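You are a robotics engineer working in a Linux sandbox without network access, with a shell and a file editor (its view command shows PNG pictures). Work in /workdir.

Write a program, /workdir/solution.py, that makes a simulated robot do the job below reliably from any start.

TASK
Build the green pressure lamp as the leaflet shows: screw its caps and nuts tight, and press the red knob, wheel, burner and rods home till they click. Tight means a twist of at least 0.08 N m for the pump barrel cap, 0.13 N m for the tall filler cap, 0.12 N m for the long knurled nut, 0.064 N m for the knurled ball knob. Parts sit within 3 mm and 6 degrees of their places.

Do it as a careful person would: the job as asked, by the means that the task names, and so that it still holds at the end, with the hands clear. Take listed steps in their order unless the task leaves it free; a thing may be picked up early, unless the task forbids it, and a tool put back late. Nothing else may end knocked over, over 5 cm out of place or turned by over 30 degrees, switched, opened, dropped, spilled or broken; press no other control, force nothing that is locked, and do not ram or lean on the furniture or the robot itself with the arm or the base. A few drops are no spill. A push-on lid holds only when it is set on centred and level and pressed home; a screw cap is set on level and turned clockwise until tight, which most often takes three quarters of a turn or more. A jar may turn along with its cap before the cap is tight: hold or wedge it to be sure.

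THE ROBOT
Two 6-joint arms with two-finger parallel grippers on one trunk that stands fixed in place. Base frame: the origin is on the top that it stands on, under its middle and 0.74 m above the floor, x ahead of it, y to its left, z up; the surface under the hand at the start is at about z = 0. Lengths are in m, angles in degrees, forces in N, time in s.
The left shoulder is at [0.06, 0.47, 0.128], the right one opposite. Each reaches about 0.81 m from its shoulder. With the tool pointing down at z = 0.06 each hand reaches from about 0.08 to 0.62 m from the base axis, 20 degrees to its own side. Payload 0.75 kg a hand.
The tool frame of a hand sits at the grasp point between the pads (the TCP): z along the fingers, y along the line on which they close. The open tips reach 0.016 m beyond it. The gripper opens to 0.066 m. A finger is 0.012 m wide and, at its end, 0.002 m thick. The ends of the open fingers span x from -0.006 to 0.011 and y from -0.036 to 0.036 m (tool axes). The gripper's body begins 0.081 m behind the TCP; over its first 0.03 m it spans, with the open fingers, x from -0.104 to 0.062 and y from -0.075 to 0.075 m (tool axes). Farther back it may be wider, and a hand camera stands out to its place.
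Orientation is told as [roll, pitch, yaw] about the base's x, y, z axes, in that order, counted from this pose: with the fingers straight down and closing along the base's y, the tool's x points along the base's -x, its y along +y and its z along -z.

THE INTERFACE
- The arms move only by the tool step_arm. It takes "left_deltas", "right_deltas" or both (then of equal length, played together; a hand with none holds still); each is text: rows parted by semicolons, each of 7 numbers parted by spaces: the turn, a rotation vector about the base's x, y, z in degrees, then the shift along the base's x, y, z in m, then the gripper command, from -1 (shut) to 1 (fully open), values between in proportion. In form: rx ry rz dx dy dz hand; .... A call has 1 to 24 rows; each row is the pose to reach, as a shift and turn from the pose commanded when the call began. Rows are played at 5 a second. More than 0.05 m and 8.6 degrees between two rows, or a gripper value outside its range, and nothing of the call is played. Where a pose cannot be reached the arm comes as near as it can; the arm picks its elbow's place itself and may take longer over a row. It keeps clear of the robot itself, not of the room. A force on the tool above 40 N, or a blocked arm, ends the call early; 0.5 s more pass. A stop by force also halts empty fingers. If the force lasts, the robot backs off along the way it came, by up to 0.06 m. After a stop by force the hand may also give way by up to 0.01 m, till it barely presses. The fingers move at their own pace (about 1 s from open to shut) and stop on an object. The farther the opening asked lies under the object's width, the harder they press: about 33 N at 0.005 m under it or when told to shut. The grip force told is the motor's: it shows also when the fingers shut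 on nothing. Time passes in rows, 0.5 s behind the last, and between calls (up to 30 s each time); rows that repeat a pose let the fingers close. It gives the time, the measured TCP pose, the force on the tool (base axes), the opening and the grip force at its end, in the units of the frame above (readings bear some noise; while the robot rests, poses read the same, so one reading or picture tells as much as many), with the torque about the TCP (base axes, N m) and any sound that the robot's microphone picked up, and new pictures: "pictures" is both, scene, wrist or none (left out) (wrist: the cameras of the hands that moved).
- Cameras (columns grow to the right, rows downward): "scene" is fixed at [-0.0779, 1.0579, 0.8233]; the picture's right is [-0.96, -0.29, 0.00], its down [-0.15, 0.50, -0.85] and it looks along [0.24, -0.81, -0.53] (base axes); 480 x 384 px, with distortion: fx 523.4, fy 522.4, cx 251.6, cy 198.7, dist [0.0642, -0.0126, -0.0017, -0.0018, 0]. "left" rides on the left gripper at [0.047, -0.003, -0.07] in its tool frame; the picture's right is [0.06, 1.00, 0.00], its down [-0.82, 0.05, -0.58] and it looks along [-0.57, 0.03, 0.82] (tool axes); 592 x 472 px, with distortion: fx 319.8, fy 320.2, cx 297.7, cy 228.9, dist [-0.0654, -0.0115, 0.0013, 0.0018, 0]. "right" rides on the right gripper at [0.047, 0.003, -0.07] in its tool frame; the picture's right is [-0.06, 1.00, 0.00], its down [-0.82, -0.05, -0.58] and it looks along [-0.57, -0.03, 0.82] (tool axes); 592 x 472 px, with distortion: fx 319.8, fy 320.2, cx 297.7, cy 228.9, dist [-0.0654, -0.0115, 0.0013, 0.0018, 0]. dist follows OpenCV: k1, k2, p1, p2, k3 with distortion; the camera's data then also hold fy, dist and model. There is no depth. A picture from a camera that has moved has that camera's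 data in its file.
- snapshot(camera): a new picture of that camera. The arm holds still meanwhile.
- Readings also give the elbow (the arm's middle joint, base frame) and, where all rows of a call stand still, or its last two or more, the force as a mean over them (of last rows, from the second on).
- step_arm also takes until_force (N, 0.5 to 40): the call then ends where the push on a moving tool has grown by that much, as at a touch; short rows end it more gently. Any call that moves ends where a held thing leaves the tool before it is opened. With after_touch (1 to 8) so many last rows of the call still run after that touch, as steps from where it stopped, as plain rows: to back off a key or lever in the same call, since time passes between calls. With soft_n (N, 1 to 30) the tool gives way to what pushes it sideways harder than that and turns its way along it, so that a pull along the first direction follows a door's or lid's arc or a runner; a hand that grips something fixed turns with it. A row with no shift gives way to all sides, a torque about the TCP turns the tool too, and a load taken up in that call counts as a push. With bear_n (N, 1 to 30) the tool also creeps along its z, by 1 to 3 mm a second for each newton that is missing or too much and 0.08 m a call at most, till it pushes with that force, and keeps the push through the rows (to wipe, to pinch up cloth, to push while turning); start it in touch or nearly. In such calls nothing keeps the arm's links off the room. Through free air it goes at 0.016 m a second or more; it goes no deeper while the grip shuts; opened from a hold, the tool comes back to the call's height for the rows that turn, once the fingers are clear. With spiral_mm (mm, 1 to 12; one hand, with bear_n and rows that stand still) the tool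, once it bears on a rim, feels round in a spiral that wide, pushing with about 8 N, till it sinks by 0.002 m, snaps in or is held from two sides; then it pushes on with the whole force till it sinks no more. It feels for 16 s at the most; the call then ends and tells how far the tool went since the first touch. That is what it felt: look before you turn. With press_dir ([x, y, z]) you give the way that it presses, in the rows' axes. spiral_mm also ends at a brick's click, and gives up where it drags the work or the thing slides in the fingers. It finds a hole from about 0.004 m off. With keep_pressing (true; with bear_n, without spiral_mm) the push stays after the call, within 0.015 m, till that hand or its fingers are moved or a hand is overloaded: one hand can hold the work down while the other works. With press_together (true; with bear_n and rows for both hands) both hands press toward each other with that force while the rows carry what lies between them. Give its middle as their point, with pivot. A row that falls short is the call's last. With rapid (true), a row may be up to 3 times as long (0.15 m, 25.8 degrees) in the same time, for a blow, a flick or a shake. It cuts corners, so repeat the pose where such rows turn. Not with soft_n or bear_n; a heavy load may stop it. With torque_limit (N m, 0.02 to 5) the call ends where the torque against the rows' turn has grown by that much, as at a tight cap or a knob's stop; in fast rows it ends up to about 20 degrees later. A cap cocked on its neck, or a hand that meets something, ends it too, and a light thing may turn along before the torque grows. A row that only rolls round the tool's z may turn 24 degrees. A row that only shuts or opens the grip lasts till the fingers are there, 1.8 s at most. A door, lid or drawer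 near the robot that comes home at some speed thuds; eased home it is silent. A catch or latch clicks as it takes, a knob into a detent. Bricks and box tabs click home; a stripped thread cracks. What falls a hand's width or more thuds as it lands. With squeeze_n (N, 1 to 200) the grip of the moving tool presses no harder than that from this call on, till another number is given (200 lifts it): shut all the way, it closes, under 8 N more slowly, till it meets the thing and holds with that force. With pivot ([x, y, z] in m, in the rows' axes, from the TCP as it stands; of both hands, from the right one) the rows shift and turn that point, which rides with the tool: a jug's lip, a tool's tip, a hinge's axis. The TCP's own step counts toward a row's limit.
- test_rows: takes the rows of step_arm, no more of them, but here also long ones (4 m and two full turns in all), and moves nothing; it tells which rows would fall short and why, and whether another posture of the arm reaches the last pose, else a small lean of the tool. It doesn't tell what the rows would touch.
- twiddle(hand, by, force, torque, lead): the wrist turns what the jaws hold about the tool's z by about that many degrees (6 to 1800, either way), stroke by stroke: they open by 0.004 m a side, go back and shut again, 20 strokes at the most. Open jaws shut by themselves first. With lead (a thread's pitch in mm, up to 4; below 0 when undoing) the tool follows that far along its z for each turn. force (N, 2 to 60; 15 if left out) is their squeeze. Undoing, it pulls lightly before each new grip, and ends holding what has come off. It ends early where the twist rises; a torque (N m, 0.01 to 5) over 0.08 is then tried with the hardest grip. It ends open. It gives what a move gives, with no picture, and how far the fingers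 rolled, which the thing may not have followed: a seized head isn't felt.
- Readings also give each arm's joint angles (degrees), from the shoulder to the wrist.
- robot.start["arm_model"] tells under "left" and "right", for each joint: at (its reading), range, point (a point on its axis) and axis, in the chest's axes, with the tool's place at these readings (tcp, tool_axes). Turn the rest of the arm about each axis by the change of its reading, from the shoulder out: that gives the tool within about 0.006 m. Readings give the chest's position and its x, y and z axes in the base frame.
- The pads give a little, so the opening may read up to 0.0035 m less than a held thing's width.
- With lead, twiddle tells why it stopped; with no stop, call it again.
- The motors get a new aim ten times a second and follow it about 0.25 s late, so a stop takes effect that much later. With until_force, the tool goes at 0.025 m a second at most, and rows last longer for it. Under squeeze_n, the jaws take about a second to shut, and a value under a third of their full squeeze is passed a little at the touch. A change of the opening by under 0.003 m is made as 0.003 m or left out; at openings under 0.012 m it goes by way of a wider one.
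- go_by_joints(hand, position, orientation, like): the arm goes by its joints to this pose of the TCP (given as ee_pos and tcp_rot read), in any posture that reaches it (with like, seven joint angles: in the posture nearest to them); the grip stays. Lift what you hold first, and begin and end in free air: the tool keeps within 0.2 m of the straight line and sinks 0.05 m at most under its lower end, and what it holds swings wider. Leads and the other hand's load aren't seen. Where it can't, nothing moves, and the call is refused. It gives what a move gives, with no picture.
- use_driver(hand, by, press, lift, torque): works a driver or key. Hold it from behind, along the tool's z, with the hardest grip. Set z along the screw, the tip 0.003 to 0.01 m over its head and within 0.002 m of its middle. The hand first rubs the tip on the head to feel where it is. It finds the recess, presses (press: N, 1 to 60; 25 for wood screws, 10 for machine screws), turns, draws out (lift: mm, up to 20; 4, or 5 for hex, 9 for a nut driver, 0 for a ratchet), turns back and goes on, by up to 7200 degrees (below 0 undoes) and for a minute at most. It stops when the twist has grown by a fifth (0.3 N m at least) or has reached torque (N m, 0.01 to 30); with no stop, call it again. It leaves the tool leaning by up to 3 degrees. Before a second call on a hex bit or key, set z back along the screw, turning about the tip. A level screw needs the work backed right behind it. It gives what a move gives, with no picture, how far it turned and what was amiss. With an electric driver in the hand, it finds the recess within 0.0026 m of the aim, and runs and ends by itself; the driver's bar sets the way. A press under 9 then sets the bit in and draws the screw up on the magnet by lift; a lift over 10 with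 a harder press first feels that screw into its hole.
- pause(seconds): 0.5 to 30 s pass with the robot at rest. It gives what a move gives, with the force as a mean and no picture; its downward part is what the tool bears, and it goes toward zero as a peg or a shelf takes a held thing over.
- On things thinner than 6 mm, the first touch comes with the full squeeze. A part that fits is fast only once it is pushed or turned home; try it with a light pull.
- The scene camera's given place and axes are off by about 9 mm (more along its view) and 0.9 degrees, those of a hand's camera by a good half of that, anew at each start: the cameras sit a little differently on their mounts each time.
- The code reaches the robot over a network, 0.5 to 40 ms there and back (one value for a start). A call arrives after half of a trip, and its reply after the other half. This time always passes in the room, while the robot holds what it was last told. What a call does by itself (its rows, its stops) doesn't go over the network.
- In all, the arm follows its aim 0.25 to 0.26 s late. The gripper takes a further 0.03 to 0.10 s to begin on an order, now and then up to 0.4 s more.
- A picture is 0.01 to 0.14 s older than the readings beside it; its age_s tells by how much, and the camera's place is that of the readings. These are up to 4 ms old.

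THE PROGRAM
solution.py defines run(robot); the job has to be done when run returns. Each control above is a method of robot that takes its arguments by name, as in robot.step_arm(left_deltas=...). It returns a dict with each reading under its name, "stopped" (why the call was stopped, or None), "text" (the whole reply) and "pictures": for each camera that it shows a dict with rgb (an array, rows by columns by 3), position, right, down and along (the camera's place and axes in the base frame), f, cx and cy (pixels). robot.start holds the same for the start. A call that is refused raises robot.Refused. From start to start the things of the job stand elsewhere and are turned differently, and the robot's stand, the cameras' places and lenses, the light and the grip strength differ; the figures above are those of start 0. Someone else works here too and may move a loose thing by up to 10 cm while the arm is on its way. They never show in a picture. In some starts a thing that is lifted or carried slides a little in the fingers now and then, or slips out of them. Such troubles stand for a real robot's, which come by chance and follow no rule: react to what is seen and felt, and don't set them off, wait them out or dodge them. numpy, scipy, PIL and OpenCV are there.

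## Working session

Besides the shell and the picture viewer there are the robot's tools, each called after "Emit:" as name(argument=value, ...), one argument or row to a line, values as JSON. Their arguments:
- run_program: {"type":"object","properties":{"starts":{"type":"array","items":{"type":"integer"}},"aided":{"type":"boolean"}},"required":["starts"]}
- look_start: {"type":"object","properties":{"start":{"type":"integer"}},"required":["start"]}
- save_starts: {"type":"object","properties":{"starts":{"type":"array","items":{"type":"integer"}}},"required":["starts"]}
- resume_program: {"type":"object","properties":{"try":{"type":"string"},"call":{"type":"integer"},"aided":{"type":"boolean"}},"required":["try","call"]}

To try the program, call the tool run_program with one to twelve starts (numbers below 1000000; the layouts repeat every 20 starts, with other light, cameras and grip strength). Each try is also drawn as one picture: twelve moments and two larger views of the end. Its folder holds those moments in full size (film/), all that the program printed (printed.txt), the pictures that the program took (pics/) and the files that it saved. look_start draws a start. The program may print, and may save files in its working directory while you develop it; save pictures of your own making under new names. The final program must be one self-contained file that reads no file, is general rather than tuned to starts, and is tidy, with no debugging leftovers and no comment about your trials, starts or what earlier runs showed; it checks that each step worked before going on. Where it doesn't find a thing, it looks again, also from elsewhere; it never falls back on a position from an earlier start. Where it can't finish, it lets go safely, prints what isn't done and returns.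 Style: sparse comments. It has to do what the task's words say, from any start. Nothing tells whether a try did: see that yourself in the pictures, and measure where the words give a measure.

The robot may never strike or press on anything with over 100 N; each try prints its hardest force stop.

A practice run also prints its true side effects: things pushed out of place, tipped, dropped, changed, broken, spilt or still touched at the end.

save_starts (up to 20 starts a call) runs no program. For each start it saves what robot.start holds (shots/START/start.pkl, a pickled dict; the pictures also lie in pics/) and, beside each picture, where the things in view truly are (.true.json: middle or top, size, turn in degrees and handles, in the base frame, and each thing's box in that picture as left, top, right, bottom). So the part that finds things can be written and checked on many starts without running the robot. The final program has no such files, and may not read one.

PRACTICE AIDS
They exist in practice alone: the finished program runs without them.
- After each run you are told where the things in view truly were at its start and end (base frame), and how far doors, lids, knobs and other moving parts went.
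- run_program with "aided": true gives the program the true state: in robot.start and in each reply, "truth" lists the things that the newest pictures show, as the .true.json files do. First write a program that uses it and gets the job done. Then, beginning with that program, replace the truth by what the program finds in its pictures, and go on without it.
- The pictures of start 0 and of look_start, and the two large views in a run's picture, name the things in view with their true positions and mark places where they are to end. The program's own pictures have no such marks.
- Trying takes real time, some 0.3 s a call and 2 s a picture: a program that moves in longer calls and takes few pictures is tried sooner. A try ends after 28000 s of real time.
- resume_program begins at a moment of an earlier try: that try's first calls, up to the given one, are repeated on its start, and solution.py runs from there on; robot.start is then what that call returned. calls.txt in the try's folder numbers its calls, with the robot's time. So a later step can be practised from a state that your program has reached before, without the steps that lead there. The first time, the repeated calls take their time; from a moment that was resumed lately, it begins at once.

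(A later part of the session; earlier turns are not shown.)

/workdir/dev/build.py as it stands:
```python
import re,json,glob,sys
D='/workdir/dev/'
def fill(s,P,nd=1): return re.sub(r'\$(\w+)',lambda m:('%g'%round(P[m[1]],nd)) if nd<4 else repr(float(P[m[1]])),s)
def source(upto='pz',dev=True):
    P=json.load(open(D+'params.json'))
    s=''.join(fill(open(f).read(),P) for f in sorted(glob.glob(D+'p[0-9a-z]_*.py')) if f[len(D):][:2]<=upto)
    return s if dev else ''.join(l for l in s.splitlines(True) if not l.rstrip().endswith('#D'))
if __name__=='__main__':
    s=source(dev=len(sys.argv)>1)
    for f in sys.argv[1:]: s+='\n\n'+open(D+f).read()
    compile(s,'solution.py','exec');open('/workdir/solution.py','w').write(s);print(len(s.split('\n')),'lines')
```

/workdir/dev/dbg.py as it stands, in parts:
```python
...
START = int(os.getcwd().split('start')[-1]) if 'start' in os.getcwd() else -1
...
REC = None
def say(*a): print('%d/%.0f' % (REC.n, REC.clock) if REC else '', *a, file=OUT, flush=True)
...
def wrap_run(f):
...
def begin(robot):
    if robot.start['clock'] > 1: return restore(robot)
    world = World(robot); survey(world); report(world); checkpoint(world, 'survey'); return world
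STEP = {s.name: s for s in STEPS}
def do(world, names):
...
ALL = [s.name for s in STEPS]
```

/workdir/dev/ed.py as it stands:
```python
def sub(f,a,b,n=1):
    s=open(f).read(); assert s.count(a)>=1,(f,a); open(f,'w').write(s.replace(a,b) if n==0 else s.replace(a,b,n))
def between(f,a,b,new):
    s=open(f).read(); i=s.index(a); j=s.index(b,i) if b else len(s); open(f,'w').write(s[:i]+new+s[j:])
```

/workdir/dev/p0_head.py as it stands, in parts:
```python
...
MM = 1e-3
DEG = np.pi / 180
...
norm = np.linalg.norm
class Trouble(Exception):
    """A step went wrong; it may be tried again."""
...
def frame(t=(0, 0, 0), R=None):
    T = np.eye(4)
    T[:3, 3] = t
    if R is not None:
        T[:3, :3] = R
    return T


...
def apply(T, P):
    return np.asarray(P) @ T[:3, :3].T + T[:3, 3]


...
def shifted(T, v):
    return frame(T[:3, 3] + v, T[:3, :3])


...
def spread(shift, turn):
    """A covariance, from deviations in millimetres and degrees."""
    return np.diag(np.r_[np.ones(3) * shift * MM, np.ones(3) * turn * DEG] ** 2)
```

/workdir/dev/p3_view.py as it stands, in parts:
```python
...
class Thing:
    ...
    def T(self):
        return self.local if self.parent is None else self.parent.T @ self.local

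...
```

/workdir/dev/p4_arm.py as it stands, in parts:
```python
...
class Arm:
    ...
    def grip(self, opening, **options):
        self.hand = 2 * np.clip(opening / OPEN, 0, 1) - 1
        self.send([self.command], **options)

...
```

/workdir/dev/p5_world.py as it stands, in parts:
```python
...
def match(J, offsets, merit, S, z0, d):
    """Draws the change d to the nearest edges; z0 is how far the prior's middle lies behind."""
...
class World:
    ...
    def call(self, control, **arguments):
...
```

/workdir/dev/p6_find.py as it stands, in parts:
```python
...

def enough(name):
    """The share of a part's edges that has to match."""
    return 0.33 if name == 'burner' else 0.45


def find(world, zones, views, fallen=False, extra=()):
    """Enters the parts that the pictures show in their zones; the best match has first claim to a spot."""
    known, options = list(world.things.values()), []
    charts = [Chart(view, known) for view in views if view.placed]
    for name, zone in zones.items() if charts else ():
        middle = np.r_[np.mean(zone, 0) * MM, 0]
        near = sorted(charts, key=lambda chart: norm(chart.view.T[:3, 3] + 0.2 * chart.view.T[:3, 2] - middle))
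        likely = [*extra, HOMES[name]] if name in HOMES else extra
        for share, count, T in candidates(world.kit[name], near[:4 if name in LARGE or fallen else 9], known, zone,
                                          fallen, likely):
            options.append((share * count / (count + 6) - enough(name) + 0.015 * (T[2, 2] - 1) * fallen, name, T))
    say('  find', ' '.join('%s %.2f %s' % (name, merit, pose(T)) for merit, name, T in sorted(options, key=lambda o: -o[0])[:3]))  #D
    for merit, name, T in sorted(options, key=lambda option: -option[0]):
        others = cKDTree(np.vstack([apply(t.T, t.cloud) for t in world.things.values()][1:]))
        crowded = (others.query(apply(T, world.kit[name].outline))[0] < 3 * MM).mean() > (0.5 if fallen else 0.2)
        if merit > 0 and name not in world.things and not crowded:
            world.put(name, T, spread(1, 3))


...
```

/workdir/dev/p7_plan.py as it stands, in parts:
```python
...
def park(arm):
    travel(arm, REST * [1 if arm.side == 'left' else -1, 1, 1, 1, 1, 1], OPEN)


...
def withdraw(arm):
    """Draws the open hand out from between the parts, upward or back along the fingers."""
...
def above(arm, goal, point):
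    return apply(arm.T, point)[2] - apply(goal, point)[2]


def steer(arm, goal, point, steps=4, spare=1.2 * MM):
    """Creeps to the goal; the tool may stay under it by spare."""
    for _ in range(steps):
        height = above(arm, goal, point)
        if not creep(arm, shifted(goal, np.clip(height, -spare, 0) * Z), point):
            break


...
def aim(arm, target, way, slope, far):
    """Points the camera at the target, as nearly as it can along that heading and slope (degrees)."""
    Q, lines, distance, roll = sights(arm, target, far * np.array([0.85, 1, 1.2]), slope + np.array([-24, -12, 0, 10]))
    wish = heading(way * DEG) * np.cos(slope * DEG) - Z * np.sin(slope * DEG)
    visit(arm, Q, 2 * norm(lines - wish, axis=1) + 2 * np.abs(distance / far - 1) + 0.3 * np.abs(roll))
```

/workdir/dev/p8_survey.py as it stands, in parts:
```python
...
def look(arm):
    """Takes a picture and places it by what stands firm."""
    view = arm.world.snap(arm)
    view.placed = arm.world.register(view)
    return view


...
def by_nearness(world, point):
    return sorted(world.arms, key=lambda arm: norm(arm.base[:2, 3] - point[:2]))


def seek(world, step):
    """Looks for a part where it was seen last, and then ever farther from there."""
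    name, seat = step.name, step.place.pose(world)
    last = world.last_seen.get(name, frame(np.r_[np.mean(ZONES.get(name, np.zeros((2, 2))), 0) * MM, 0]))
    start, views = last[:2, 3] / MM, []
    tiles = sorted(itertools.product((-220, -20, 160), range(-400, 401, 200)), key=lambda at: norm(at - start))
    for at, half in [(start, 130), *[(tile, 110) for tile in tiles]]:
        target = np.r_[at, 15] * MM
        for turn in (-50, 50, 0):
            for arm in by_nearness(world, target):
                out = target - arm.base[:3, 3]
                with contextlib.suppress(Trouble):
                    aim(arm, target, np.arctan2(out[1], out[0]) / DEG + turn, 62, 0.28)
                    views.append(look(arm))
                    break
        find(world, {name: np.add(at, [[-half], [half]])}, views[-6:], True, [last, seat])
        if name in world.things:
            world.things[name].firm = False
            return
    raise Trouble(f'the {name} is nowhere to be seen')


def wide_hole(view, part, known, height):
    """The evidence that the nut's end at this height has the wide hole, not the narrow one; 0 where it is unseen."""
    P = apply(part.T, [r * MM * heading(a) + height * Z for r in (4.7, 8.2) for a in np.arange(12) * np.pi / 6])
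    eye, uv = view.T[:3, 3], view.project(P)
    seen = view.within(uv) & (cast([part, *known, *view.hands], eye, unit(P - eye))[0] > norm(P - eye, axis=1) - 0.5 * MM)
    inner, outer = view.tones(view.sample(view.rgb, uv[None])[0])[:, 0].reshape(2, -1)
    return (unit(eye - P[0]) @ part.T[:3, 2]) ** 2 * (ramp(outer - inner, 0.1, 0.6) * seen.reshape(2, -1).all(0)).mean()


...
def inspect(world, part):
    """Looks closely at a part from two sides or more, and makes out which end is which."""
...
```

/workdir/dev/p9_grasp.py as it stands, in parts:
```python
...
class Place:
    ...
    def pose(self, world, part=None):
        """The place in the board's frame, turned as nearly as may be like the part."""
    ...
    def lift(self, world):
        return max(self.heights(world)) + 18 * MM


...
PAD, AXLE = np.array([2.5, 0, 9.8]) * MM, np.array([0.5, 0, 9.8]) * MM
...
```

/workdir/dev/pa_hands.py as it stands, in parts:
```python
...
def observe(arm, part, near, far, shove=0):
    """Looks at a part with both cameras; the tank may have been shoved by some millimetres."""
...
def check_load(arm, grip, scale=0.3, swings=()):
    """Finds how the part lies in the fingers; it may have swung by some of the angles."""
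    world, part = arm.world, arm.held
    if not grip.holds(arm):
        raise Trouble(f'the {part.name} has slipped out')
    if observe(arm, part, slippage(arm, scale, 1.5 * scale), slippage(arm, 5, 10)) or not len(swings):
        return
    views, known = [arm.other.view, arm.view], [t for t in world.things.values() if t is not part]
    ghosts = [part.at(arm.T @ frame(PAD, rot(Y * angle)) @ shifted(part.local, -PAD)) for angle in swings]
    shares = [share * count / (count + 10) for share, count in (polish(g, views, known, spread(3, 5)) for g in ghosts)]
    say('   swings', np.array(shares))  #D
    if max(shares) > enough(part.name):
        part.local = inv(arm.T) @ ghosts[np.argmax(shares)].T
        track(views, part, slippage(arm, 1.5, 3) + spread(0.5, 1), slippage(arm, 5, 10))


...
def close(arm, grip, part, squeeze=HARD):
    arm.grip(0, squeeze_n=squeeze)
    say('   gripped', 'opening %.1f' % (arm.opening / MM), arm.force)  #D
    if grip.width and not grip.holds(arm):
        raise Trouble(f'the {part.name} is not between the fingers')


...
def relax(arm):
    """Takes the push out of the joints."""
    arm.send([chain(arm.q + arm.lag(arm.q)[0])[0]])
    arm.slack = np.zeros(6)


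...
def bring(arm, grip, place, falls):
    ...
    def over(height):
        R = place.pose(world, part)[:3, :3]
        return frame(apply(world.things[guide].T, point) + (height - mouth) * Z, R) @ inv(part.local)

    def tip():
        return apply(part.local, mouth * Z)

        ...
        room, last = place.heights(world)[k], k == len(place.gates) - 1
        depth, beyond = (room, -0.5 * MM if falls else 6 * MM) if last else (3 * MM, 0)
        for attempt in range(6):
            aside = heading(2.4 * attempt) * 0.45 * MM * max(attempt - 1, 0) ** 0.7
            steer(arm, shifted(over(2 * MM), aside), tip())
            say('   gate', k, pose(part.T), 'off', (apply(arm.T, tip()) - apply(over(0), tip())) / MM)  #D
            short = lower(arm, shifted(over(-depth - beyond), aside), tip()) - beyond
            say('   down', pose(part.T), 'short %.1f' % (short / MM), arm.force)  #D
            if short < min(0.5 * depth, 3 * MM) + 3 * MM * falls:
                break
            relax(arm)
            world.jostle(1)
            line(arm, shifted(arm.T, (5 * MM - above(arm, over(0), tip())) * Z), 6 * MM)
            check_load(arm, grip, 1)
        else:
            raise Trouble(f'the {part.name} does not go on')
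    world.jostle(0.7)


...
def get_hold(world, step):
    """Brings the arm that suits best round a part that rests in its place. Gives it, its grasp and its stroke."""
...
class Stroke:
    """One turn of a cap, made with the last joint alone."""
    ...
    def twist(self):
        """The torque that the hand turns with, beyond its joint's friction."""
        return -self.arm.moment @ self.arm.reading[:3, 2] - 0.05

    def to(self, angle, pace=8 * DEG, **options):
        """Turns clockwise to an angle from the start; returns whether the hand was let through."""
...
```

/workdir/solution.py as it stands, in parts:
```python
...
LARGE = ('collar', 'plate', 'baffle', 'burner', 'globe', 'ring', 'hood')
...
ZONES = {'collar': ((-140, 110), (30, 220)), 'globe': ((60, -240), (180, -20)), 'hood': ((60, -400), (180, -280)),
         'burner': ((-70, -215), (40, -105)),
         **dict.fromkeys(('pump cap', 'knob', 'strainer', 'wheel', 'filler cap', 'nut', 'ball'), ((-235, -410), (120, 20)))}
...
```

```bash
cd /workdir/dev; cat > /tmp/e.py <<'E'
from ed import *
between('p6_find.py',"def enough(","def find(",'''def enough(part):
    """The share of a part's edges that has to match. Any straight edge looks much like a thin part that lies."""
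    if part.name in LARGE:
        return 0.33 if part.name == 'burner' else 0.45
    return 0.55 if part.sizes.max() > 30 * MM and abs(part.T[2, 2]) < 0.3 else 0.45


''')
sub('p6_find.py',"options.append((share * count / (count + 6) - enough(name) + 0.015 * (T[2, 2] - 1) * fallen, name, T))",
"merit = share * count / (count + 6) - enough(world.kit[name].at(T))\n            options.append((merit + 0.015 * (T[2, 2] - 1) * fallen, name, T))")
sub('p6_find.py',"enough(part.name)","enough(part)",0);sub('p8_survey.py',"enough(part.name)","enough(part)",0);sub('pa_hands.py',"enough(part.name)","enough(part)",0)
between('p8_survey.py',"def seek(","def wide_hole",'''def seek(world, step):
    """Looks for a part on the lamp if it was lost there, then under where it was seen last, and then ever farther off."""
    name, seat, views = step.name, step.place.pose(world), []
    last = world.last_seen.get(name, frame(np.r_[np.mean(ZONES.get(name, np.zeros((2, 2))), 0) * MM, 0]))
    start = last[:2, 3] / MM
    tiles = sorted(itertools.product((-220, -20, 110), range(-400, 401, 200)), key=lambda at: norm(at - start))
    stops = [(np.r_[start, 15], 130, [last]), *[(np.r_[at, 15], 110, []) for at in tiles]]
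    if norm(start - seat[:2, 3] / MM) < 40:
        stops.insert(0, (apply(seat, world.kit[name].middle) / MM, 55,
                         [last, *[shifted(seat, h * Z) for h in np.arange(0, step.place.lift(world), 7 * MM)]]))
    for at, half, likely in stops:
        for turn in (-50, 50, 0):
            for arm in by_nearness(world, at * MM):
                out = at * MM - arm.base[:3, 3]
                with contextlib.suppress(Trouble):
                    aim(arm, at * MM, np.arctan2(out[1], out[0]) / DEG + turn, 62 if at[2] < 50 else 45, 0.28)
                    views.append(look(arm))
                    break
        find(world, {name: np.minimum(at[:2] + [[-half], [half]], (200, 520))}, views[-6:], True, likely)
        with contextlib.suppress(Trouble):
            if name in world.things:
                return inspect(world, world.things[name])
    world.last_seen[name] = last
    raise Trouble(f'the {name} is nowhere to be seen')


''')
sub('pa_hands.py',"""            if short < min(0.5 * depth, 3 * MM) + 3 * MM * falls:
                break
""","""            if short < min(0.5 * depth, 3 * MM) + 3 * MM * falls:
                if depth > 8 * MM:
                    check_load(arm, grip, 1)
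                if depth <= 8 * MM or above(arm, over(0), tip()) < -0.3 * depth:
                    break
""")
E
PYTHONPATH=. python /tmp/e.py; cat > exp10.py <<'E'
TRIES = 6
LIMIT = 3000
STEP['ball'].squeeze = (5, 7, 9, 12)[START % 4]
def poptest(world):
    step = STEP['ball']; part = world.things['ball']; world.sounds.clear()
    say('POPTEST', [(t['name'], t['centre'], t['yaw'], t['tilt']) for t in REC.truth or []])
    arm, grasp, angle = get_hold(world, step)
    for sq in (8, 12, 17, 24, 200):
        relax(arm); close(arm, step.grip, part, sq); s = Stroke(arm); s.to(angle / 2 - 8 * DEG, 4 * DEG)
        for k in range(8): s.to(s.angle + 2 * DEG)
        r = world.call('pause', seconds=1.0); say('PAUSE sq', sq, 'twist %.3f' % s.twist(), world.sounds)
        relax(arm); arm.grip(step.grip.loose)
        observe(arm, part, spread([0.2, 0.2, 0.8], [0.3, 0.3, 0]), spread([1, 1, 2], [1, 1, 0]), 2); say('TANK', pose(world.things['tank'].T))
        if any('pop' in x for x in world.sounds): break
        s.to(0, 22 * DEG); steer(arm, shifted(part.T @ grasp, -1 * MM * Z), AXLE, 3)
    withdraw(arm)
def run(robot):
    world = begin(robot)
    if do(world, ALL) and START % 4 < 2: poptest(world)
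    for a in world.arms: park(a)
run = wrap_run(run)
E
OMP_NUM_THREADS=1 python t_job.py 9 > /tmp/j0.txt 2>&1; cat /tmp/j0.txt | tail -5; sed -n '/^def bring/,/^def move/p' pa_hands.py
```

```text
START 9 68s rod 1[l1.4 r2.8]
def bring(arm, grip, place, falls):
    """Takes the held part through its gates and down to its place."""
    world, part = arm.world, arm.held

    def over(height):
        R = place.pose(world, part)[:3, :3]
        return frame(apply(world.things[guide].T, point) + (height - mouth) * Z, R) @ inv(part.local)

    def tip():
        return apply(part.local, mouth * Z)

    for k, (mouth, guide, point) in enumerate(place.gates):
        for height in (9 * MM, 4.5 * MM):
            if above(arm, over(height), tip()) > -1.5 * MM or not k:
                if k:
                    lower(arm, over(height), tip())
                else:
                    line(arm, over(np.clip(above(arm, over(0), tip()), height, height + 3 * MM)), 8 * MM)
                steer(arm, over(height), tip(), 2, 2 * MM)
                check_load(arm, grip)
        room, last = place.heights(world)[k], k == len(place.gates) - 1
        depth, beyond = (room, -0.5 * MM if falls else 6 * MM) if last else (3 * MM, 0)
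        for attempt in range(6):
            aside = heading(2.4 * attempt) * 0.45 * MM * max(attempt - 1, 0) ** 0.7
            steer(arm, shifted(over(2 * MM), aside), tip())
            say('   gate', k, pose(part.T), 'off', (apply(arm.T, tip()) - apply(over(0), tip())) / MM)  #D
            short = lower(arm, shifted(over(-depth - beyond), aside), tip()) - beyond
            say('   down', pose(part.T), 'short %.1f' % (short / MM), arm.force)  #D
            if short < min(0.5 * depth, 3 * MM) + 3 * MM * falls:
                if depth > 8 * MM:
                    check_load(arm, grip, 1)
                if depth <= 8 * MM or above(arm, over(0), tip()) < -0.3 * depth:
                    break
            relax(arm)
            world.jostle(1)
            line(arm, shifted(arm.T, (5 * MM - above(arm, over(0), tip())) * Z), 6 * MM)
            check_load(arm, grip, 1)
        else:
            raise Trouble(f'the {part.name} does not go on')
    world.jostle(0.7)


def move(world, step, plan):
```

```bash
cd /workdir/dev; python build.py dbg.py exp10.py
```

```text
2305 lines
```

Emit:
run_program(
  starts=[55,56,57,58,59,60,61,62,63,64,66,69],
  aided=true,
)

```text
start 55: the program ran to its end; ended at 1015 s after 984 calls; force stops 0; side effects: none; picture: runs/016_start55/film.png
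truly, at the start (base frame, m): leather-cupped plunger middle [0.3, -0.345, 0.045], turned -90.0 degrees; fuel strainer middle [0.264, -0.409, 0.023], turned -114.0 degrees; perforated collar middle [0.255, 0.125, 0.035], turned -90.0 degrees; burner plate middle [0.42, 0.145, 0.029], turned -90.0 degrees; brass heat baffle middle [0.255, 0.232, 0.027], turned -90.0 degrees; straight generator middle [0.3, -0.285, 0.057], turned -90.0 degrees; clean glass globe middle [0.43, -0.2, 0.062], turned -90.0 degrees; frame top ring middle [0.42, 0.3, 0.027], turned -90.0 degrees; green enamel hood middle [0.42, -0.396, 0.039], turned 166.0 degrees; pump barrel cap middle [0.338, -0.269, 0.019], turned -97.0 degrees; red pump knob middle [0.225, -0.364, 0.02], turned -90.0 degrees; tall filler cap middle [0.225, -0.262, 0.023], turned -90.0 degrees; black valve handwheel middle [0.226, -0.326, 0.019], turned 91.0 degrees; long knurled nut middle [0.141, -0.238, 0.011], turned 171.0 degrees; twin-mantle burner middle [0.292, -0.2, 0.094], turned -90.0 degrees; frame rod middle [0.215, 0.31, 0.059], turned -90.0 degrees
truly, at the end (base frame, m): perforated collar middle [0.313, -0.025, 0.099], turned -19.0 degrees; burner plate middle [0.314, -0.025, 0.128], turned -112.0 degrees; brass heat baffle middle [0.315, -0.025, 0.138], turned 115.0 degrees; straight generator middle [0.3, -0.285, 0.057], turned -90.0 degrees; clean glass globe middle [0.43, -0.2, 0.062], turned -90.0 degrees; frame top ring middle [0.42, 0.3, 0.027], turned -90.0 degrees; green enamel hood middle [0.42, -0.396, 0.039], turned 166.0 degrees; tall filler cap middle [0.335, 0.029, 0.092], turned -123.0 degrees; black valve handwheel middle [0.26, -0.002, 0.095], turned 68.0 degrees; long knurled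 nut middle [0.141, -0.238, 0.011], turned 171.0 degrees; twin-mantle burner middle [0.292, -0.2, 0.094], turned -90.0 degrees; frame rod middle [0.215, 0.31, 0.059], turned -90.0 degrees; frame rod middle [0.248, 0.355, 0.059], turned -90.0 degrees; frame rod middle [0.281, 0.31, 0.059], turned -90.0 degrees; frame rod middle [0.314, 0.355, 0.059], turned -90.0 degrees; knurled ball knob middle [0.135, -0.116, 0.012], turned -2.0 degrees
filler cap: the filler cap is not between the fingers
baffle: the left arm was stopped on its way
baffle: the right arm was stopped
baffle: the right arm was stopped
baffle: the baffle is not where it was

start 56: the program ran to its end; ended at 2676 s after 2736 calls; force stops 0; side effects: none; picture: runs/016_start56/film.png
truly, at the start (base frame, m): leather-cupped plunger middle [0.3, -0.345, 0.045], turned -90.0 degrees; fuel strainer middle [0.274, -0.412, 0.023], turned -124.0 degrees; perforated collar middle [0.255, 0.125, 0.035], turned -90.0 degrees; burner plate middle [0.42, 0.145, 0.029], turned -90.0 degrees; brass heat baffle middle [0.255, 0.232, 0.027], turned -90.0 degrees; straight generator middle [0.3, -0.285, 0.057], turned -90.0 degrees; clean glass globe middle [0.447, -0.213, 0.062], turned 158.0 degrees; frame top ring middle [0.42, 0.3, 0.027], turned -90.0 degrees; green enamel hood middle [0.42, -0.355, 0.039], turned -90.0 degrees; pump barrel cap middle [0.225, -0.313, 0.019], turned -90.0 degrees; red pump knob middle [0.225, -0.364, 0.02], turned -90.0 degrees; tall filler cap middle [0.225, -0.262, 0.023], turned -90.0 degrees; black valve handwheel middle [0.218, -0.43, 0.019], turned -2.0 degrees; long knurled nut middle [0.143, -0.173, 0.011], turned 19.0 degrees; twin-mantle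 burner middle [0.292, -0.2, 0.094], turned -90.0 degrees; frame rod middle [0.215, 0.31, 0.059], turned -90.0 degrees
truly, at the end (base frame, m): perforated collar middle [0.304, -0.03, 0.099], turned -28.0 degrees; burner plate middle [0.305, -0.03, 0.128], turned -102.0 degrees; brass heat baffle middle [0.304, -0.03, 0.13], turned -105.0 degrees; clean glass globe middle [0.305, -0.029, 0.175], turned -155.0 degrees; frame top ring middle [0.304, -0.031, 0.215], turned 168.0 degrees; green enamel hood middle [0.305, -0.03, 0.244], turned -105.0 degrees; pump barrel cap middle [0.291, -0.086, 0.087], turned -150.0 degrees; red pump knob middle [0.291, -0.086, 0.106], turned -148.0 degrees; tall filler cap middle [0.318, 0.027, 0.092], turned -100.0 degrees; black valve handwheel middle [0.248, -0.016, 0.095], turned -12.0 degrees; long knurled nut middle [0.278, -0.023, 0.142], turned -115.0 degrees; twin-mantle burner middle [0.293, -0.024, 0.205], turned -117.0 degrees; frame rod middle [0.273, 0.02, 0.172], turned -43.0 degrees; frame rod middle [0.355, 0.002, 0.172], turned -29.0 degrees; frame rod middle [0.255, -0.062, 0.172], turned -14.0 degrees; frame rod middle [0.337, -0.08, 0.172], turned -88.0 degrees
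ball: the right arm was stopped on its way
ball: the ball does not go on
ball: the ball is not where it was
ball: the ball is not tight

start 57: the program ran to its end; ended at 1387 s after 1370 calls; force stops 0; side effects: none; picture: runs/016_start57/film.png
truly, at the start (base frame, m): leather-cupped plunger middle [0.3, -0.345, 0.045], turned -90.0 degrees; fuel strainer middle [0.336, -0.322, 0.023], turned -35.0 degrees; perforated collar middle [0.288, 0.131, 0.035], turned 83.0 degrees; burner plate middle [0.42, 0.145, 0.029], turned -90.0 degrees; straight generator middle [0.3, -0.285, 0.057], turned -90.0 degrees; clean glass globe middle [0.43, -0.2, 0.062], turned -90.0 degrees; frame top ring middle [0.42, 0.3, 0.027], turned -90.0 degrees; green enamel hood middle [0.461, -0.371, 0.039], turned 43.0 degrees; pump barrel cap middle [0.225, -0.313, 0.019], turned -90.0 degrees; red pump knob middle [0.225, -0.364, 0.02], turned -90.0 degrees; tall filler cap middle [0.225, -0.262, 0.023], turned -90.0 degrees; black valve handwheel middle [0.244, -0.415, 0.019], turned 99.0 degrees; long knurled nut middle [0.158, -0.291, 0.011], turned 135.0 degrees; twin-mantle burner middle [0.292, -0.2, 0.094], turned -90.0 degrees; frame rod middle [0.215, 0.31, 0.059], turned -90.0 degrees; frame rod middle [0.248, 0.355, 0.059], turned -90.0 degrees
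truly, at the end (base frame, m): perforated collar middle [0.306, -0.031, 0.099], turned 114.0 degrees; burner plate middle [0.307, -0.032, 0.128], turned -120.0 degrees; brass heat baffle middle [0.306, -0.032, 0.13], turned -120.0 degrees; straight generator middle [0.283, -0.018, 0.169], turned -155.0 degrees; clean glass globe middle [0.43, -0.2, 0.062], turned -90.0 degrees; frame top ring middle [0.42, 0.3, 0.027], turned -90.0 degrees; green enamel hood middle [0.461, -0.371, 0.039], turned 43.0 degrees; pump barrel cap middle [0.277, -0.082, 0.087], turned -165.0 degrees; red pump knob middle [0.277, -0.082, 0.106], turned 158.0 degrees; tall filler cap middle [0.336, 0.018, 0.092], turned -117.0 degrees; black valve handwheel middle [0.257, -0.002, 0.095], turned 95.0 degrees; long knurled nut middle [0.283, -0.018, 0.142], turned 148.0 degrees; twin-mantle burner middle [0.294, -0.027, 0.204], turned -113.0 degrees; frame rod middle [0.215, 0.31, 0.059], turned -90.0 degrees; frame rod middle [0.248, 0.355, 0.059], turned -90.0 degrees; frame rod middle [0.281, 0.31, 0.059], turned -90.0 degrees
nut: the right arm was stopped
nut: the right arm was stopped
nut: the fingers do not get round the nut
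rod 1: the rod 1 is not where it was
rod 1: no grasp serves for the rod 1
rod 1: no grasp serves for the rod 1
rod 1: no grasp serves for the rod 1
rod 1: no grasp serves for the rod 1

start 58: the program ran to its end; ended at 2363 s after 2495 calls; force stops 0; side effects: none; picture: runs/016_start58/film.png
truly, at the start (base frame, m): leather-cupped plunger middle [0.3, -0.345, 0.045], turned -90.0 degrees; fuel strainer middle [0.345, -0.277, 0.023], turned 177.0 degrees; perforated collar middle [0.248, 0.115, 0.035], turned 0.0 degrees; burner plate middle [0.42, 0.145, 0.029], turned -90.0 degrees; brass heat baffle middle [0.255, 0.232, 0.027], turned -90.0 degrees; straight generator middle [0.3, -0.285, 0.057], turned -90.0 degrees; clean glass globe middle [0.43, -0.2, 0.062], turned -90.0 degrees; frame top ring middle [0.42, 0.3, 0.027], turned -90.0 degrees; green enamel hood middle [0.432, -0.389, 0.039], turned -86.0 degrees; pump barrel cap middle [0.225, -0.343, 0.019], turned -33.0 degrees; red pump knob middle [0.272, -0.42, 0.02], turned 98.0 degrees; tall filler cap middle [0.222, -0.279, 0.023], turned -15.0 degrees; black valve handwheel middle [0.225, -0.415, 0.019], turned -90.0 degrees; long knurled nut middle [0.134, -0.305, 0.011], turned -94.0 degrees; twin-mantle burner middle [0.28, -0.174, 0.032], turned 130.0 degrees; frame rod middle [0.215, 0.31, 0.059], turned -90.0 degrees
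truly, at the end (base frame, m): perforated collar middle [0.304, -0.03, 0.099], turned 79.0 degrees; burner plate middle [0.304, -0.031, 0.128], turned -99.0 degrees; brass heat baffle middle [0.303, -0.03, 0.13], turned -100.0 degrees; clean glass globe middle [0.303, -0.031, 0.175], turned -146.0 degrees; frame top ring middle [0.304, -0.031, 0.215], turned 171.0 degrees; green enamel hood middle [0.304, -0.032, 0.244], turned 57.0 degrees; pump barrel cap middle [0.294, -0.087, 0.087], turned -117.0 degrees; red pump knob middle [0.293, -0.087, 0.106], turned -105.0 degrees; tall filler cap middle [0.313, 0.027, 0.092], turned -114.0 degrees; black valve handwheel middle [0.246, -0.02, 0.095], turned -84.0 degrees; long knurled nut middle [0.277, -0.025, 0.142], turned 179.0 degrees; twin-mantle burner middle [0.301, -0.017, 0.205], turned -169.0 degrees; frame rod middle [0.269, 0.018, 0.172], turned -40.0 degrees; frame rod middle [0.352, 0.004, 0.172], turned -22.0 degrees; frame rod middle [0.255, -0.065, 0.172], turned -9.0 degrees; frame rod middle [0.338, -0.079, 0.172], turned -91.0 degrees
ball: the ball is not tight
ball: the ball is not tight

start 59: the program ran to its end; ended at 2188 s after 2340 calls; force stops 0; side effects: none; picture: runs/016_start59/film.png
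truly, at the start (base frame, m): leather-cupped plunger middle [0.3, -0.345, 0.045], turned -90.0 degrees; fuel strainer middle [0.326, -0.394, 0.023], turned -117.0 degrees; perforated collar middle [0.197, 0.115, 0.035], turned -85.0 degrees; burner plate middle [0.42, 0.145, 0.029], turned -90.0 degrees; brass heat baffle middle [0.255, 0.232, 0.027], turned -90.0 degrees; straight generator middle [0.3, -0.285, 0.057], turned -90.0 degrees; clean glass globe middle [0.439, -0.195, 0.062], turned -55.0 degrees; frame top ring middle [0.42, 0.3, 0.027], turned -90.0 degrees; green enamel hood middle [0.456, -0.366, 0.039], turned -69.0 degrees; pump barrel cap middle [0.337, -0.321, 0.019], turned 1.0 degrees; red pump knob middle [0.263, -0.325, 0.02], turned 64.0 degrees; tall filler cap middle [0.225, -0.262, 0.023], turned -90.0 degrees; black valve handwheel middle [0.225, -0.415, 0.019], turned -90.0 degrees; long knurled nut middle [0.143, -0.323, 0.01], turned -160.0 degrees; twin-mantle burner middle [0.313, -0.225, 0.033], turned -91.0 degrees; frame rod middle [0.215, 0.31, 0.059], turned -90.0 degrees
truly, at the end (base frame, m): perforated collar middle [0.307, -0.03, 0.099], turned -1.0 degrees; burner plate middle [0.307, -0.029, 0.128], turned -93.0 degrees; brass heat baffle middle [0.306, -0.029, 0.13], turned -96.0 degrees; clean glass globe middle [0.307, -0.03, 0.175], turned -104.0 degrees; frame top ring middle [0.306, -0.029, 0.215], turned 86.0 degrees; green enamel hood middle [0.307, -0.03, 0.244], turned -86.0 degrees; pump barrel cap middle [0.302, -0.086, 0.087], turned -50.0 degrees; red pump knob middle [0.302, -0.086, 0.106], turned 60.0 degrees; tall filler cap middle [0.31, 0.029, 0.092], turned -104.0 degrees; black valve handwheel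 middle [0.248, -0.024, 0.095], turned -154.0 degrees; long knurled nut middle [0.279, -0.026, 0.142], turned 64.0 degrees; twin-mantle burner middle [0.293, -0.025, 0.205], turned -108.0 degrees; frame rod middle [0.267, 0.015, 0.172], turned -27.0 degrees; frame rod middle [0.351, 0.011, 0.172], turned -20.0 degrees; frame rod middle [0.262, -0.069, 0.172], turned -3.0 degrees; frame rod middle [0.346, -0.073, 0.172], turned -19.0 degrees
ball: the ball is not tight
ball: the ball is not tight

start 60: the program ran to its end; ended at 2893 s after 3026 calls; force stops 0; side effects: none; picture: runs/016_start60/film.png
truly, at the start (base frame, m): leather-cupped plunger middle [0.3, -0.345, 0.045], turned -90.0 degrees; fuel strainer middle [0.265, -0.359, 0.023], turned 176.0 degrees; perforated collar middle [0.229, 0.117, 0.035], turned 16.0 degrees; burner plate middle [0.42, 0.145, 0.029], turned -90.0 degrees; brass heat baffle middle [0.255, 0.232, 0.027], turned -90.0 degrees; straight generator middle [0.3, -0.285, 0.057], turned -90.0 degrees; clean glass globe middle [0.43, -0.2, 0.062], turned -90.0 degrees; frame top ring middle [0.42, 0.3, 0.027], turned -90.0 degrees; green enamel hood middle [0.471, -0.37, 0.039], turned 122.0 degrees; pump barrel cap middle [0.263, -0.3, 0.019], turned 107.0 degrees; red pump knob middle [0.356, -0.407, 0.02], turned 177.0 degrees; tall filler cap middle [0.207, -0.263, 0.023], turned -112.0 degrees; black valve handwheel middle [0.225, -0.415, 0.019], turned -90.0 degrees; long knurled nut middle [0.154, -0.115, 0.011], turned -84.0 degrees; twin-mantle burner middle [0.325, -0.168, 0.032], turned -130.0 degrees; frame rod middle [0.215, 0.31, 0.059], turned -90.0 degrees
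truly, at the end (base frame, m): perforated collar middle [0.308, -0.029, 0.099], turned 75.0 degrees; burner plate middle [0.308, -0.029, 0.128], turned -121.0 degrees; brass heat baffle middle [0.307, -0.029, 0.13], turned -121.0 degrees; straight generator middle [0.284, -0.015, 0.169], turned -153.0 degrees; clean glass globe middle [0.307, -0.03, 0.175], turned -106.0 degrees; frame top ring middle [0.307, -0.029, 0.215], turned 149.0 degrees; green enamel hood middle [0.307, -0.03, 0.244], turned 95.0 degrees; pump barrel cap middle [0.276, -0.078, 0.087], turned -149.0 degrees; red pump knob middle [0.277, -0.078, 0.106], turned 102.0 degrees; tall filler cap middle [0.338, 0.02, 0.092], turned 115.0 degrees; black valve handwheel middle [0.258, 0.002, 0.095], turned 147.0 degrees; long knurled nut middle [0.284, -0.015, 0.142], turned -98.0 degrees; twin-mantle burner middle [0.296, -0.022, 0.204], turned -119.0 degrees; frame rod middle [0.293, 0.028, 0.172], turned -31.0 degrees; frame rod middle [0.365, -0.015, 0.172], turned -34.0 degrees; frame rod middle [0.25, -0.044, 0.172], turned -29.0 degrees
nut: the nut is not tight
nut: the nut is not tight
rod 1: the rod 1 does not go on
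rod 1: the rod 1 does not go on
rod 1: the rod 1 does not go on

start 61: the program ran to its end; ended at 2864 s after 3130 calls; force stops 0; side effects: none; picture: runs/016_start61/film.png
truly, at the start (base frame, m): leather-cupped plunger middle [0.35, -0.345, 0.045], turned -90.0 degrees; fuel strainer middle [0.35, -0.405, 0.025], turned -90.0 degrees; perforated collar middle [0.305, 0.125, 0.035], turned -90.0 degrees; burner plate middle [0.47, 0.145, 0.029], turned -90.0 degrees; brass heat baffle middle [0.305, 0.232, 0.027], turned -90.0 degrees; straight generator middle [0.35, -0.285, 0.057], turned -90.0 degrees; clean glass globe middle [0.473, -0.206, 0.062], turned -166.0 degrees; frame top ring middle [0.47, 0.3, 0.027], turned -90.0 degrees; green enamel hood middle [0.471, -0.414, 0.039], turned 93.0 degrees; pump barrel cap middle [0.275, -0.313, 0.019], turned -90.0 degrees; red pump knob middle [0.421, -0.319, 0.02], turned 91.0 degrees; tall filler cap middle [0.275, -0.262, 0.023], turned -90.0 degrees; black valve handwheel middle [0.275, -0.415, 0.019], turned -90.0 degrees; long knurled nut middle [0.179, -0.156, 0.01], turned 109.0 degrees; twin-mantle burner middle [0.342, -0.2, 0.094], turned -90.0 degrees; frame rod middle [0.265, 0.31, 0.059], turned -90.0 degrees
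truly, at the end (base frame, m): perforated collar middle [0.361, -0.033, 0.099], turned -37.0 degrees; burner plate middle [0.36, -0.033, 0.128], turned -112.0 degrees; brass heat baffle middle [0.36, -0.032, 0.13], turned -113.0 degrees; clean glass globe middle [0.36, -0.034, 0.175], turned 171.0 degrees; frame top ring middle [0.36, -0.033, 0.215], turned 157.0 degrees; green enamel hood middle [0.36, -0.034, 0.244], turned -135.0 degrees; pump barrel cap middle [0.338, -0.086, 0.087], turned -157.0 degrees; red pump knob middle [0.338, -0.086, 0.106], turned 82.0 degrees; tall filler cap middle [0.383, 0.021, 0.092], turned -45.0 degrees; black valve handwheel middle [0.307, -0.01, 0.095], turned 112.0 degrees; long knurled nut middle [0.336, -0.022, 0.142], turned 135.0 degrees; twin-mantle burner middle [0.361, -0.019, 0.205], turned 178.0 degrees; frame rod middle [0.338, 0.022, 0.172], turned -23.0 degrees; frame rod middle [0.415, -0.01, 0.172], turned -42.0 degrees; frame rod middle [0.305, -0.056, 0.172], turned -9.0 degrees; frame rod middle [0.383, -0.088, 0.172], turned -81.0 degrees
ball: the ball is not tight
ball: the ball is not tight

start 62: the program ran to its end; ended at 1602 s after 1463 calls; force stops 0; side effects: none; picture: runs/016_start62/film.png
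truly, at the start (base frame, m): leather-cupped plunger middle [0.35, -0.345, 0.045], turned -90.0 degrees; fuel strainer middle [0.372, -0.381, 0.023], turned 123.0 degrees; perforated collar middle [0.305, 0.125, 0.035], turned -90.0 degrees; burner plate middle [0.47, 0.145, 0.029], turned -90.0 degrees; brass heat baffle middle [0.305, 0.232, 0.027], turned -90.0 degrees; straight generator middle [0.35, -0.285, 0.057], turned -90.0 degrees; clean glass globe middle [0.48, -0.2, 0.062], turned -90.0 degrees; frame top ring middle [0.47, 0.3, 0.027], turned -90.0 degrees; green enamel hood middle [0.52, -0.361, 0.039], turned -82.0 degrees; pump barrel cap middle [0.407, -0.287, 0.019], turned -81.0 degrees; red pump knob middle [0.275, -0.364, 0.02], turned -90.0 degrees; tall filler cap middle [0.289, -0.268, 0.023], turned -95.0 degrees; black valve handwheel middle [0.275, -0.415, 0.019], turned -90.0 degrees; long knurled nut middle [0.193, -0.188, 0.011], turned 12.0 degrees; twin-mantle burner middle [0.316, -0.148, 0.032], turned 87.0 degrees; frame rod middle [0.265, 0.31, 0.059], turned -90.0 degrees
truly, at the end (base frame, m): perforated collar middle [0.354, -0.031, 0.099], turned -12.0 degrees; burner plate middle [0.353, -0.03, 0.128], turned -104.0 degrees; brass heat baffle middle [0.354, -0.03, 0.13], turned -104.0 degrees; straight generator middle [0.328, -0.024, 0.169], turned -119.0 degrees; clean glass globe middle [0.48, -0.2, 0.062], turned -90.0 degrees; frame top ring middle [0.47, 0.3, 0.027], turned -90.0 degrees; green enamel hood middle [0.52, -0.361, 0.039], turned -82.0 degrees; pump barrel cap middle [0.341, -0.086, 0.087], turned -61.0 degrees; red pump knob middle [0.341, -0.086, 0.106], turned -155.0 degrees; tall filler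 cap middle [0.368, 0.026, 0.092], turned 14.0 degrees; black valve handwheel middle [0.298, -0.017, 0.095], turned 152.0 degrees; long knurled nut middle [0.328, -0.024, 0.142], turned -52.0 degrees; twin-mantle burner middle [0.341, -0.027, 0.204], turned -104.0 degrees; frame rod middle [0.265, 0.31, 0.059], turned -90.0 degrees; frame rod middle [0.298, 0.355, 0.059], turned -90.0 degrees; frame rod middle [0.331, 0.31, 0.059], turned -90.0 degrees
baffle: the left arm was stopped
nut: the right arm was stopped
rod 1: the rod 1 is not where it was
rod 1: no grasp serves for the rod 1
rod 1: the rod 1 is not where it was
rod 1: no grasp serves for the rod 1

start 63: the program ran to its end; ended at 1414 s after 1330 calls; force stops 0; side effects: none; picture: runs/016_start63/film.png
truly, at the start (base frame, m): leather-cupped plunger middle [0.3, -0.345, 0.045], turned -90.0 degrees; fuel strainer middle [0.342, -0.364, 0.023], turned 93.0 degrees; perforated collar middle [0.227, 0.125, 0.035], turned 1.0 degrees; burner plate middle [0.42, 0.145, 0.029], turned -90.0 degrees; brass heat baffle middle [0.255, 0.232, 0.027], turned -90.0 degrees; straight generator middle [0.3, -0.285, 0.057], turned -90.0 degrees; clean glass globe middle [0.461, -0.076, 0.062], turned 14.0 degrees; frame top ring middle [0.42, 0.3, 0.027], turned -90.0 degrees; green enamel hood middle [0.459, -0.369, 0.039], turned 20.0 degrees; pump barrel cap middle [0.225, -0.313, 0.019], turned -90.0 degrees; red pump knob middle [0.225, -0.364, 0.02], turned -90.0 degrees; tall filler cap middle [0.225, -0.262, 0.023], turned -90.0 degrees; black valve handwheel middle [0.247, -0.415, 0.019], turned 28.0 degrees; long knurled nut middle [0.127, -0.26, 0.011], turned 41.0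 degrees; twin-mantle burner middle [0.29, -0.166, 0.032], turned 67.0 degrees; frame rod middle [0.215, 0.31, 0.059], turned -90.0 degrees
truly, at the end (base frame, m): perforated collar middle [0.31, -0.032, 0.099], turned 59.0 degrees; burner plate middle [0.31, -0.034, 0.128], turned -105.0 degrees; brass heat baffle middle [0.309, -0.034, 0.13], turned -106.0 degrees; clean glass globe middle [0.461, -0.076, 0.062], turned 14.0 degrees; frame top ring middle [0.42, 0.3, 0.027], turned -90.0 degrees; green enamel hood middle [0.459, -0.369, 0.039], turned 20.0 degrees; pump barrel cap middle [0.294, -0.089, 0.087], turned -149.0 degrees; red pump knob middle [0.294, -0.089, 0.106], turned -134.0 degrees; tall filler cap middle [0.325, 0.023, 0.092], turned -178.0 degrees; long knurled nut middle [0.283, -0.026, 0.142], turned -160.0 degrees; twin-mantle burner middle [0.296, -0.032, 0.204], turned -93.0 degrees; frame rod middle [0.215, 0.31, 0.059], turned -90.0 degrees; frame rod middle [0.248, 0.355, 0.059], turned -90.0 degrees; frame rod middle [0.281, 0.31, 0.059], turned -90.0 degrees; frame rod middle [0.225, 0.033, 0.016], turned -18.0 degrees; green t-shirt middle [0.41, 0.516, 0.035], its own corners (two of the hem, then the upper outer ends) [[0.415, 0.597, 0.002], [0.433, 0.521, 0.001], [0.312, 0.5, 0.001], [0.483, 0.577, 0.003]], the middle of its top edge [0.357, 0.424, 0.002], 17% lying open
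rod 1: the rod 1 is not where it was
rod 1: no grasp serves for the rod 1
rod 1: the rod 1 is not where it was
rod 1: no grasp serves for the rod 1
rod 1: no grasp serves for the rod 1

start 64: the program ran to its end; ended at 2633 s after 2671 calls; force stops 0; side effects: none; picture: runs/016_start64/film.png
truly, at the start (base frame, m): leather-cupped plunger middle [0.35, -0.395, 0.045], turned -90.0 degrees; fuel strainer middle [0.382, -0.301, 0.023], turned 48.0 degrees; perforated collar middle [0.25, 0.07, 0.035], turned -153.0 degrees; burner plate middle [0.47, 0.095, 0.029], turned -90.0 degrees; brass heat baffle middle [0.305, 0.182, 0.027], turned -90.0 degrees; straight generator middle [0.35, -0.335, 0.057], turned -90.0 degrees; clean glass globe middle [0.48, -0.25, 0.062], turned -90.0 degrees; frame top ring middle [0.47, 0.25, 0.027], turned -90.0 degrees; green enamel hood middle [0.5, -0.405, 0.039], turned -94.0 degrees; pump barrel cap middle [0.275, -0.363, 0.019], turned -90.0 degrees; red pump knob middle [0.275, -0.414, 0.02], turned -90.0 degrees; tall filler cap middle [0.311, -0.308, 0.023], turned -176.0 degrees; black valve handwheel middle [0.275, -0.465, 0.019], turned -90.0 degrees; long knurled nut middle [0.241, -0.114, 0.022], turned 142.0 degrees; twin-mantle burner middle [0.359, -0.215, 0.034], turned 115.0 degrees; frame rod middle [0.265, 0.26, 0.059], turned -90.0 degrees
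truly, at the end (base frame, m): perforated collar middle [0.356, -0.08, 0.099], turned -167.0 degrees; burner plate middle [0.355, -0.081, 0.128], turned -100.0 degrees; brass heat baffle middle [0.355, -0.081, 0.13], turned -100.0 degrees; clean glass globe middle [0.354, -0.08, 0.175], turned -142.0 degrees; frame top ring middle [0.355, -0.081, 0.215], turned 81.0 degrees; green enamel hood middle [0.355, -0.081, 0.244], turned -116.0 degrees; pump barrel cap middle [0.344, -0.137, 0.087], turned -157.0 degrees; red pump knob middle [0.344, -0.137, 0.106], turned -145.0 degrees; tall filler cap middle [0.366, -0.023, 0.092], turned -62.0 degrees; black valve handwheel middle [0.298, -0.069, 0.095], turned -86.0 degrees; long knurled nut middle [0.329, -0.075, 0.142], turned -100.0 degrees; twin-mantle burner middle [0.342, -0.077, 0.204], turned -104.0 degrees; frame rod middle [0.32, -0.032, 0.172], turned -14.0 degrees; frame rod middle [0.403, -0.046, 0.172], turned -42.0 degrees; frame rod middle [0.306, -0.115, 0.172], turned 48.0 degrees; frame rod middle [0.389, -0.129, 0.172], turned -41.0 degrees
nut: the nut is not tight

start 66: the program ran to its end; ended at 2229 s after 2348 calls; force stops 0; side effects: none; picture: runs/016_start66/film.png
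truly, at the start (base frame, m): leather-cupped plunger middle [0.35, -0.345, 0.045], turned -90.0 degrees; fuel strainer middle [0.316, -0.334, 0.023], turned -81.0 degrees; perforated collar middle [0.26, 0.127, 0.035], turned 24.0 degrees; burner plate middle [0.47, 0.145, 0.029], turned -90.0 degrees; brass heat baffle middle [0.305, 0.232, 0.027], turned -90.0 degrees; straight generator middle [0.35, -0.285, 0.057], turned -90.0 degrees; clean glass globe middle [0.504, -0.192, 0.062], turned 9.0 degrees; frame top ring middle [0.47, 0.3, 0.027], turned -90.0 degrees; green enamel hood middle [0.47, -0.355, 0.039], turned -90.0 degrees; pump barrel cap middle [0.275, -0.313, 0.019], turned -90.0 degrees; red pump knob middle [0.275, -0.364, 0.02], turned -90.0 degrees; tall filler cap middle [0.275, -0.262, 0.023], turned -90.0 degrees; black valve handwheel middle [0.286, -0.418, 0.019], turned -123.0 degrees; long knurled nut middle [0.176, -0.284, 0.011], turned -22.0 degrees; twin-mantle burner middle [0.31, -0.201, 0.032], turned -175.0 degrees; frame rod middle [0.265, 0.31, 0.059], turned -90.0 degrees
truly, at the end (base frame, m): perforated collar middle [0.361, -0.03, 0.099], turned 82.0 degrees; burner plate middle [0.361, -0.03, 0.128], turned -102.0 degrees; brass heat baffle middle [0.36, -0.03, 0.13], turned -103.0 degrees; straight generator middle [0.334, -0.024, 0.169], turned -134.0 degrees; clean glass globe middle [0.361, -0.03, 0.175], turned 60.0 degrees; frame top ring middle [0.361, -0.03, 0.215], turned 169.0 degrees; green enamel hood middle [0.36, -0.029, 0.244], turned -121.0 degrees; pump barrel cap middle [0.347, -0.086, 0.087], turned -180.0 degrees; red pump knob middle [0.347, -0.086, 0.106], turned -109.0 degrees; tall filler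 cap middle [0.374, 0.027, 0.092], turned 21.0 degrees; black valve handwheel middle [0.304, -0.016, 0.095], turned 132.0 degrees; long knurled nut middle [0.334, -0.024, 0.142], turned -138.0 degrees; twin-mantle burner middle [0.347, -0.027, 0.204], turned -103.0 degrees; frame rod middle [0.328, 0.02, 0.172], turned -28.0 degrees; frame rod middle [0.411, 0.003, 0.172], turned -27.0 degrees; frame rod middle [0.311, -0.063, 0.172], turned 4.0 degrees
strainer: the strainer is not where it was
ball: the ball is not tight

start 69: the program ran to its end; ended at 2846 s after 2870 calls; force stops 0; side effects: none; picture: runs/016_start69/film.png
truly, at the start (base frame, m): leather-cupped plunger middle [0.3, -0.345, 0.045], turned -90.0 degrees; fuel strainer middle [0.236, -0.368, 0.023], turned 166.0 degrees; perforated collar middle [0.255, 0.125, 0.035], turned -90.0 degrees; burner plate middle [0.42, 0.145, 0.029], turned -90.0 degrees; brass heat baffle middle [0.255, 0.232, 0.027], turned -90.0 degrees; straight generator middle [0.3, -0.285, 0.057], turned -90.0 degrees; clean glass globe middle [0.4, -0.204, 0.062], turned 178.0 degrees; frame top ring middle [0.42, 0.3, 0.027], turned -90.0 degrees; green enamel hood middle [0.463, -0.368, 0.039], turned 67.0 degrees; pump barrel cap middle [0.225, -0.313, 0.019], turned -90.0 degrees; red pump knob middle [0.266, -0.31, 0.02], turned 107.0 degrees; tall filler cap middle [0.343, -0.3, 0.023], turned -153.0 degrees; black valve handwheel middle [0.225, -0.415, 0.019], turned -90.0 degrees; long knurled nut middle [0.132, -0.097, 0.011], turned 46.0 degrees; twin-mantle burner middle [0.283, -0.215, 0.032], turned -115.0 degrees; frame rod middle [0.215, 0.31, 0.059], turned -90.0 degrees
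truly, at the end (base frame, m): perforated collar middle [0.311, -0.026, 0.099], turned -21.0 degrees; burner plate middle [0.311, -0.026, 0.128], turned -98.0 degrees; brass heat baffle middle [0.311, -0.025, 0.13], turned -97.0 degrees; clean glass globe middle [0.311, -0.027, 0.175], turned 101.0 degrees; frame top ring middle [0.311, -0.027, 0.215], turned 173.0 degrees; green enamel hood middle [0.311, -0.027, 0.244], turned 39.0 degrees; pump barrel cap middle [0.304, -0.083, 0.087], turned -142.0 degrees; red pump knob middle [0.304, -0.082, 0.106], turned 8.0 degrees; tall filler cap middle [0.318, 0.033, 0.092], turned 161.0 degrees; black valve handwheel middle [0.254, -0.018, 0.095], turned -70.0 degrees; long knurled nut middle [0.284, -0.022, 0.142], turned 40.0 degrees; twin-mantle burner middle [0.308, -0.013, 0.205], turned -166.0 degrees; frame rod middle [0.275, 0.022, 0.172], turned -19.0 degrees; frame rod middle [0.359, 0.011, 0.172], turned -22.0 degrees; frame rod middle [0.264, -0.062, 0.172], turned -6.0 degrees; frame rod middle [0.347, -0.073, 0.172], turned 52.0 degrees
strainer: the strainer is not where it was
nut: the left arm was stopped on its way
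ring: the left arm was stopped
ball: the ball is not tight
```

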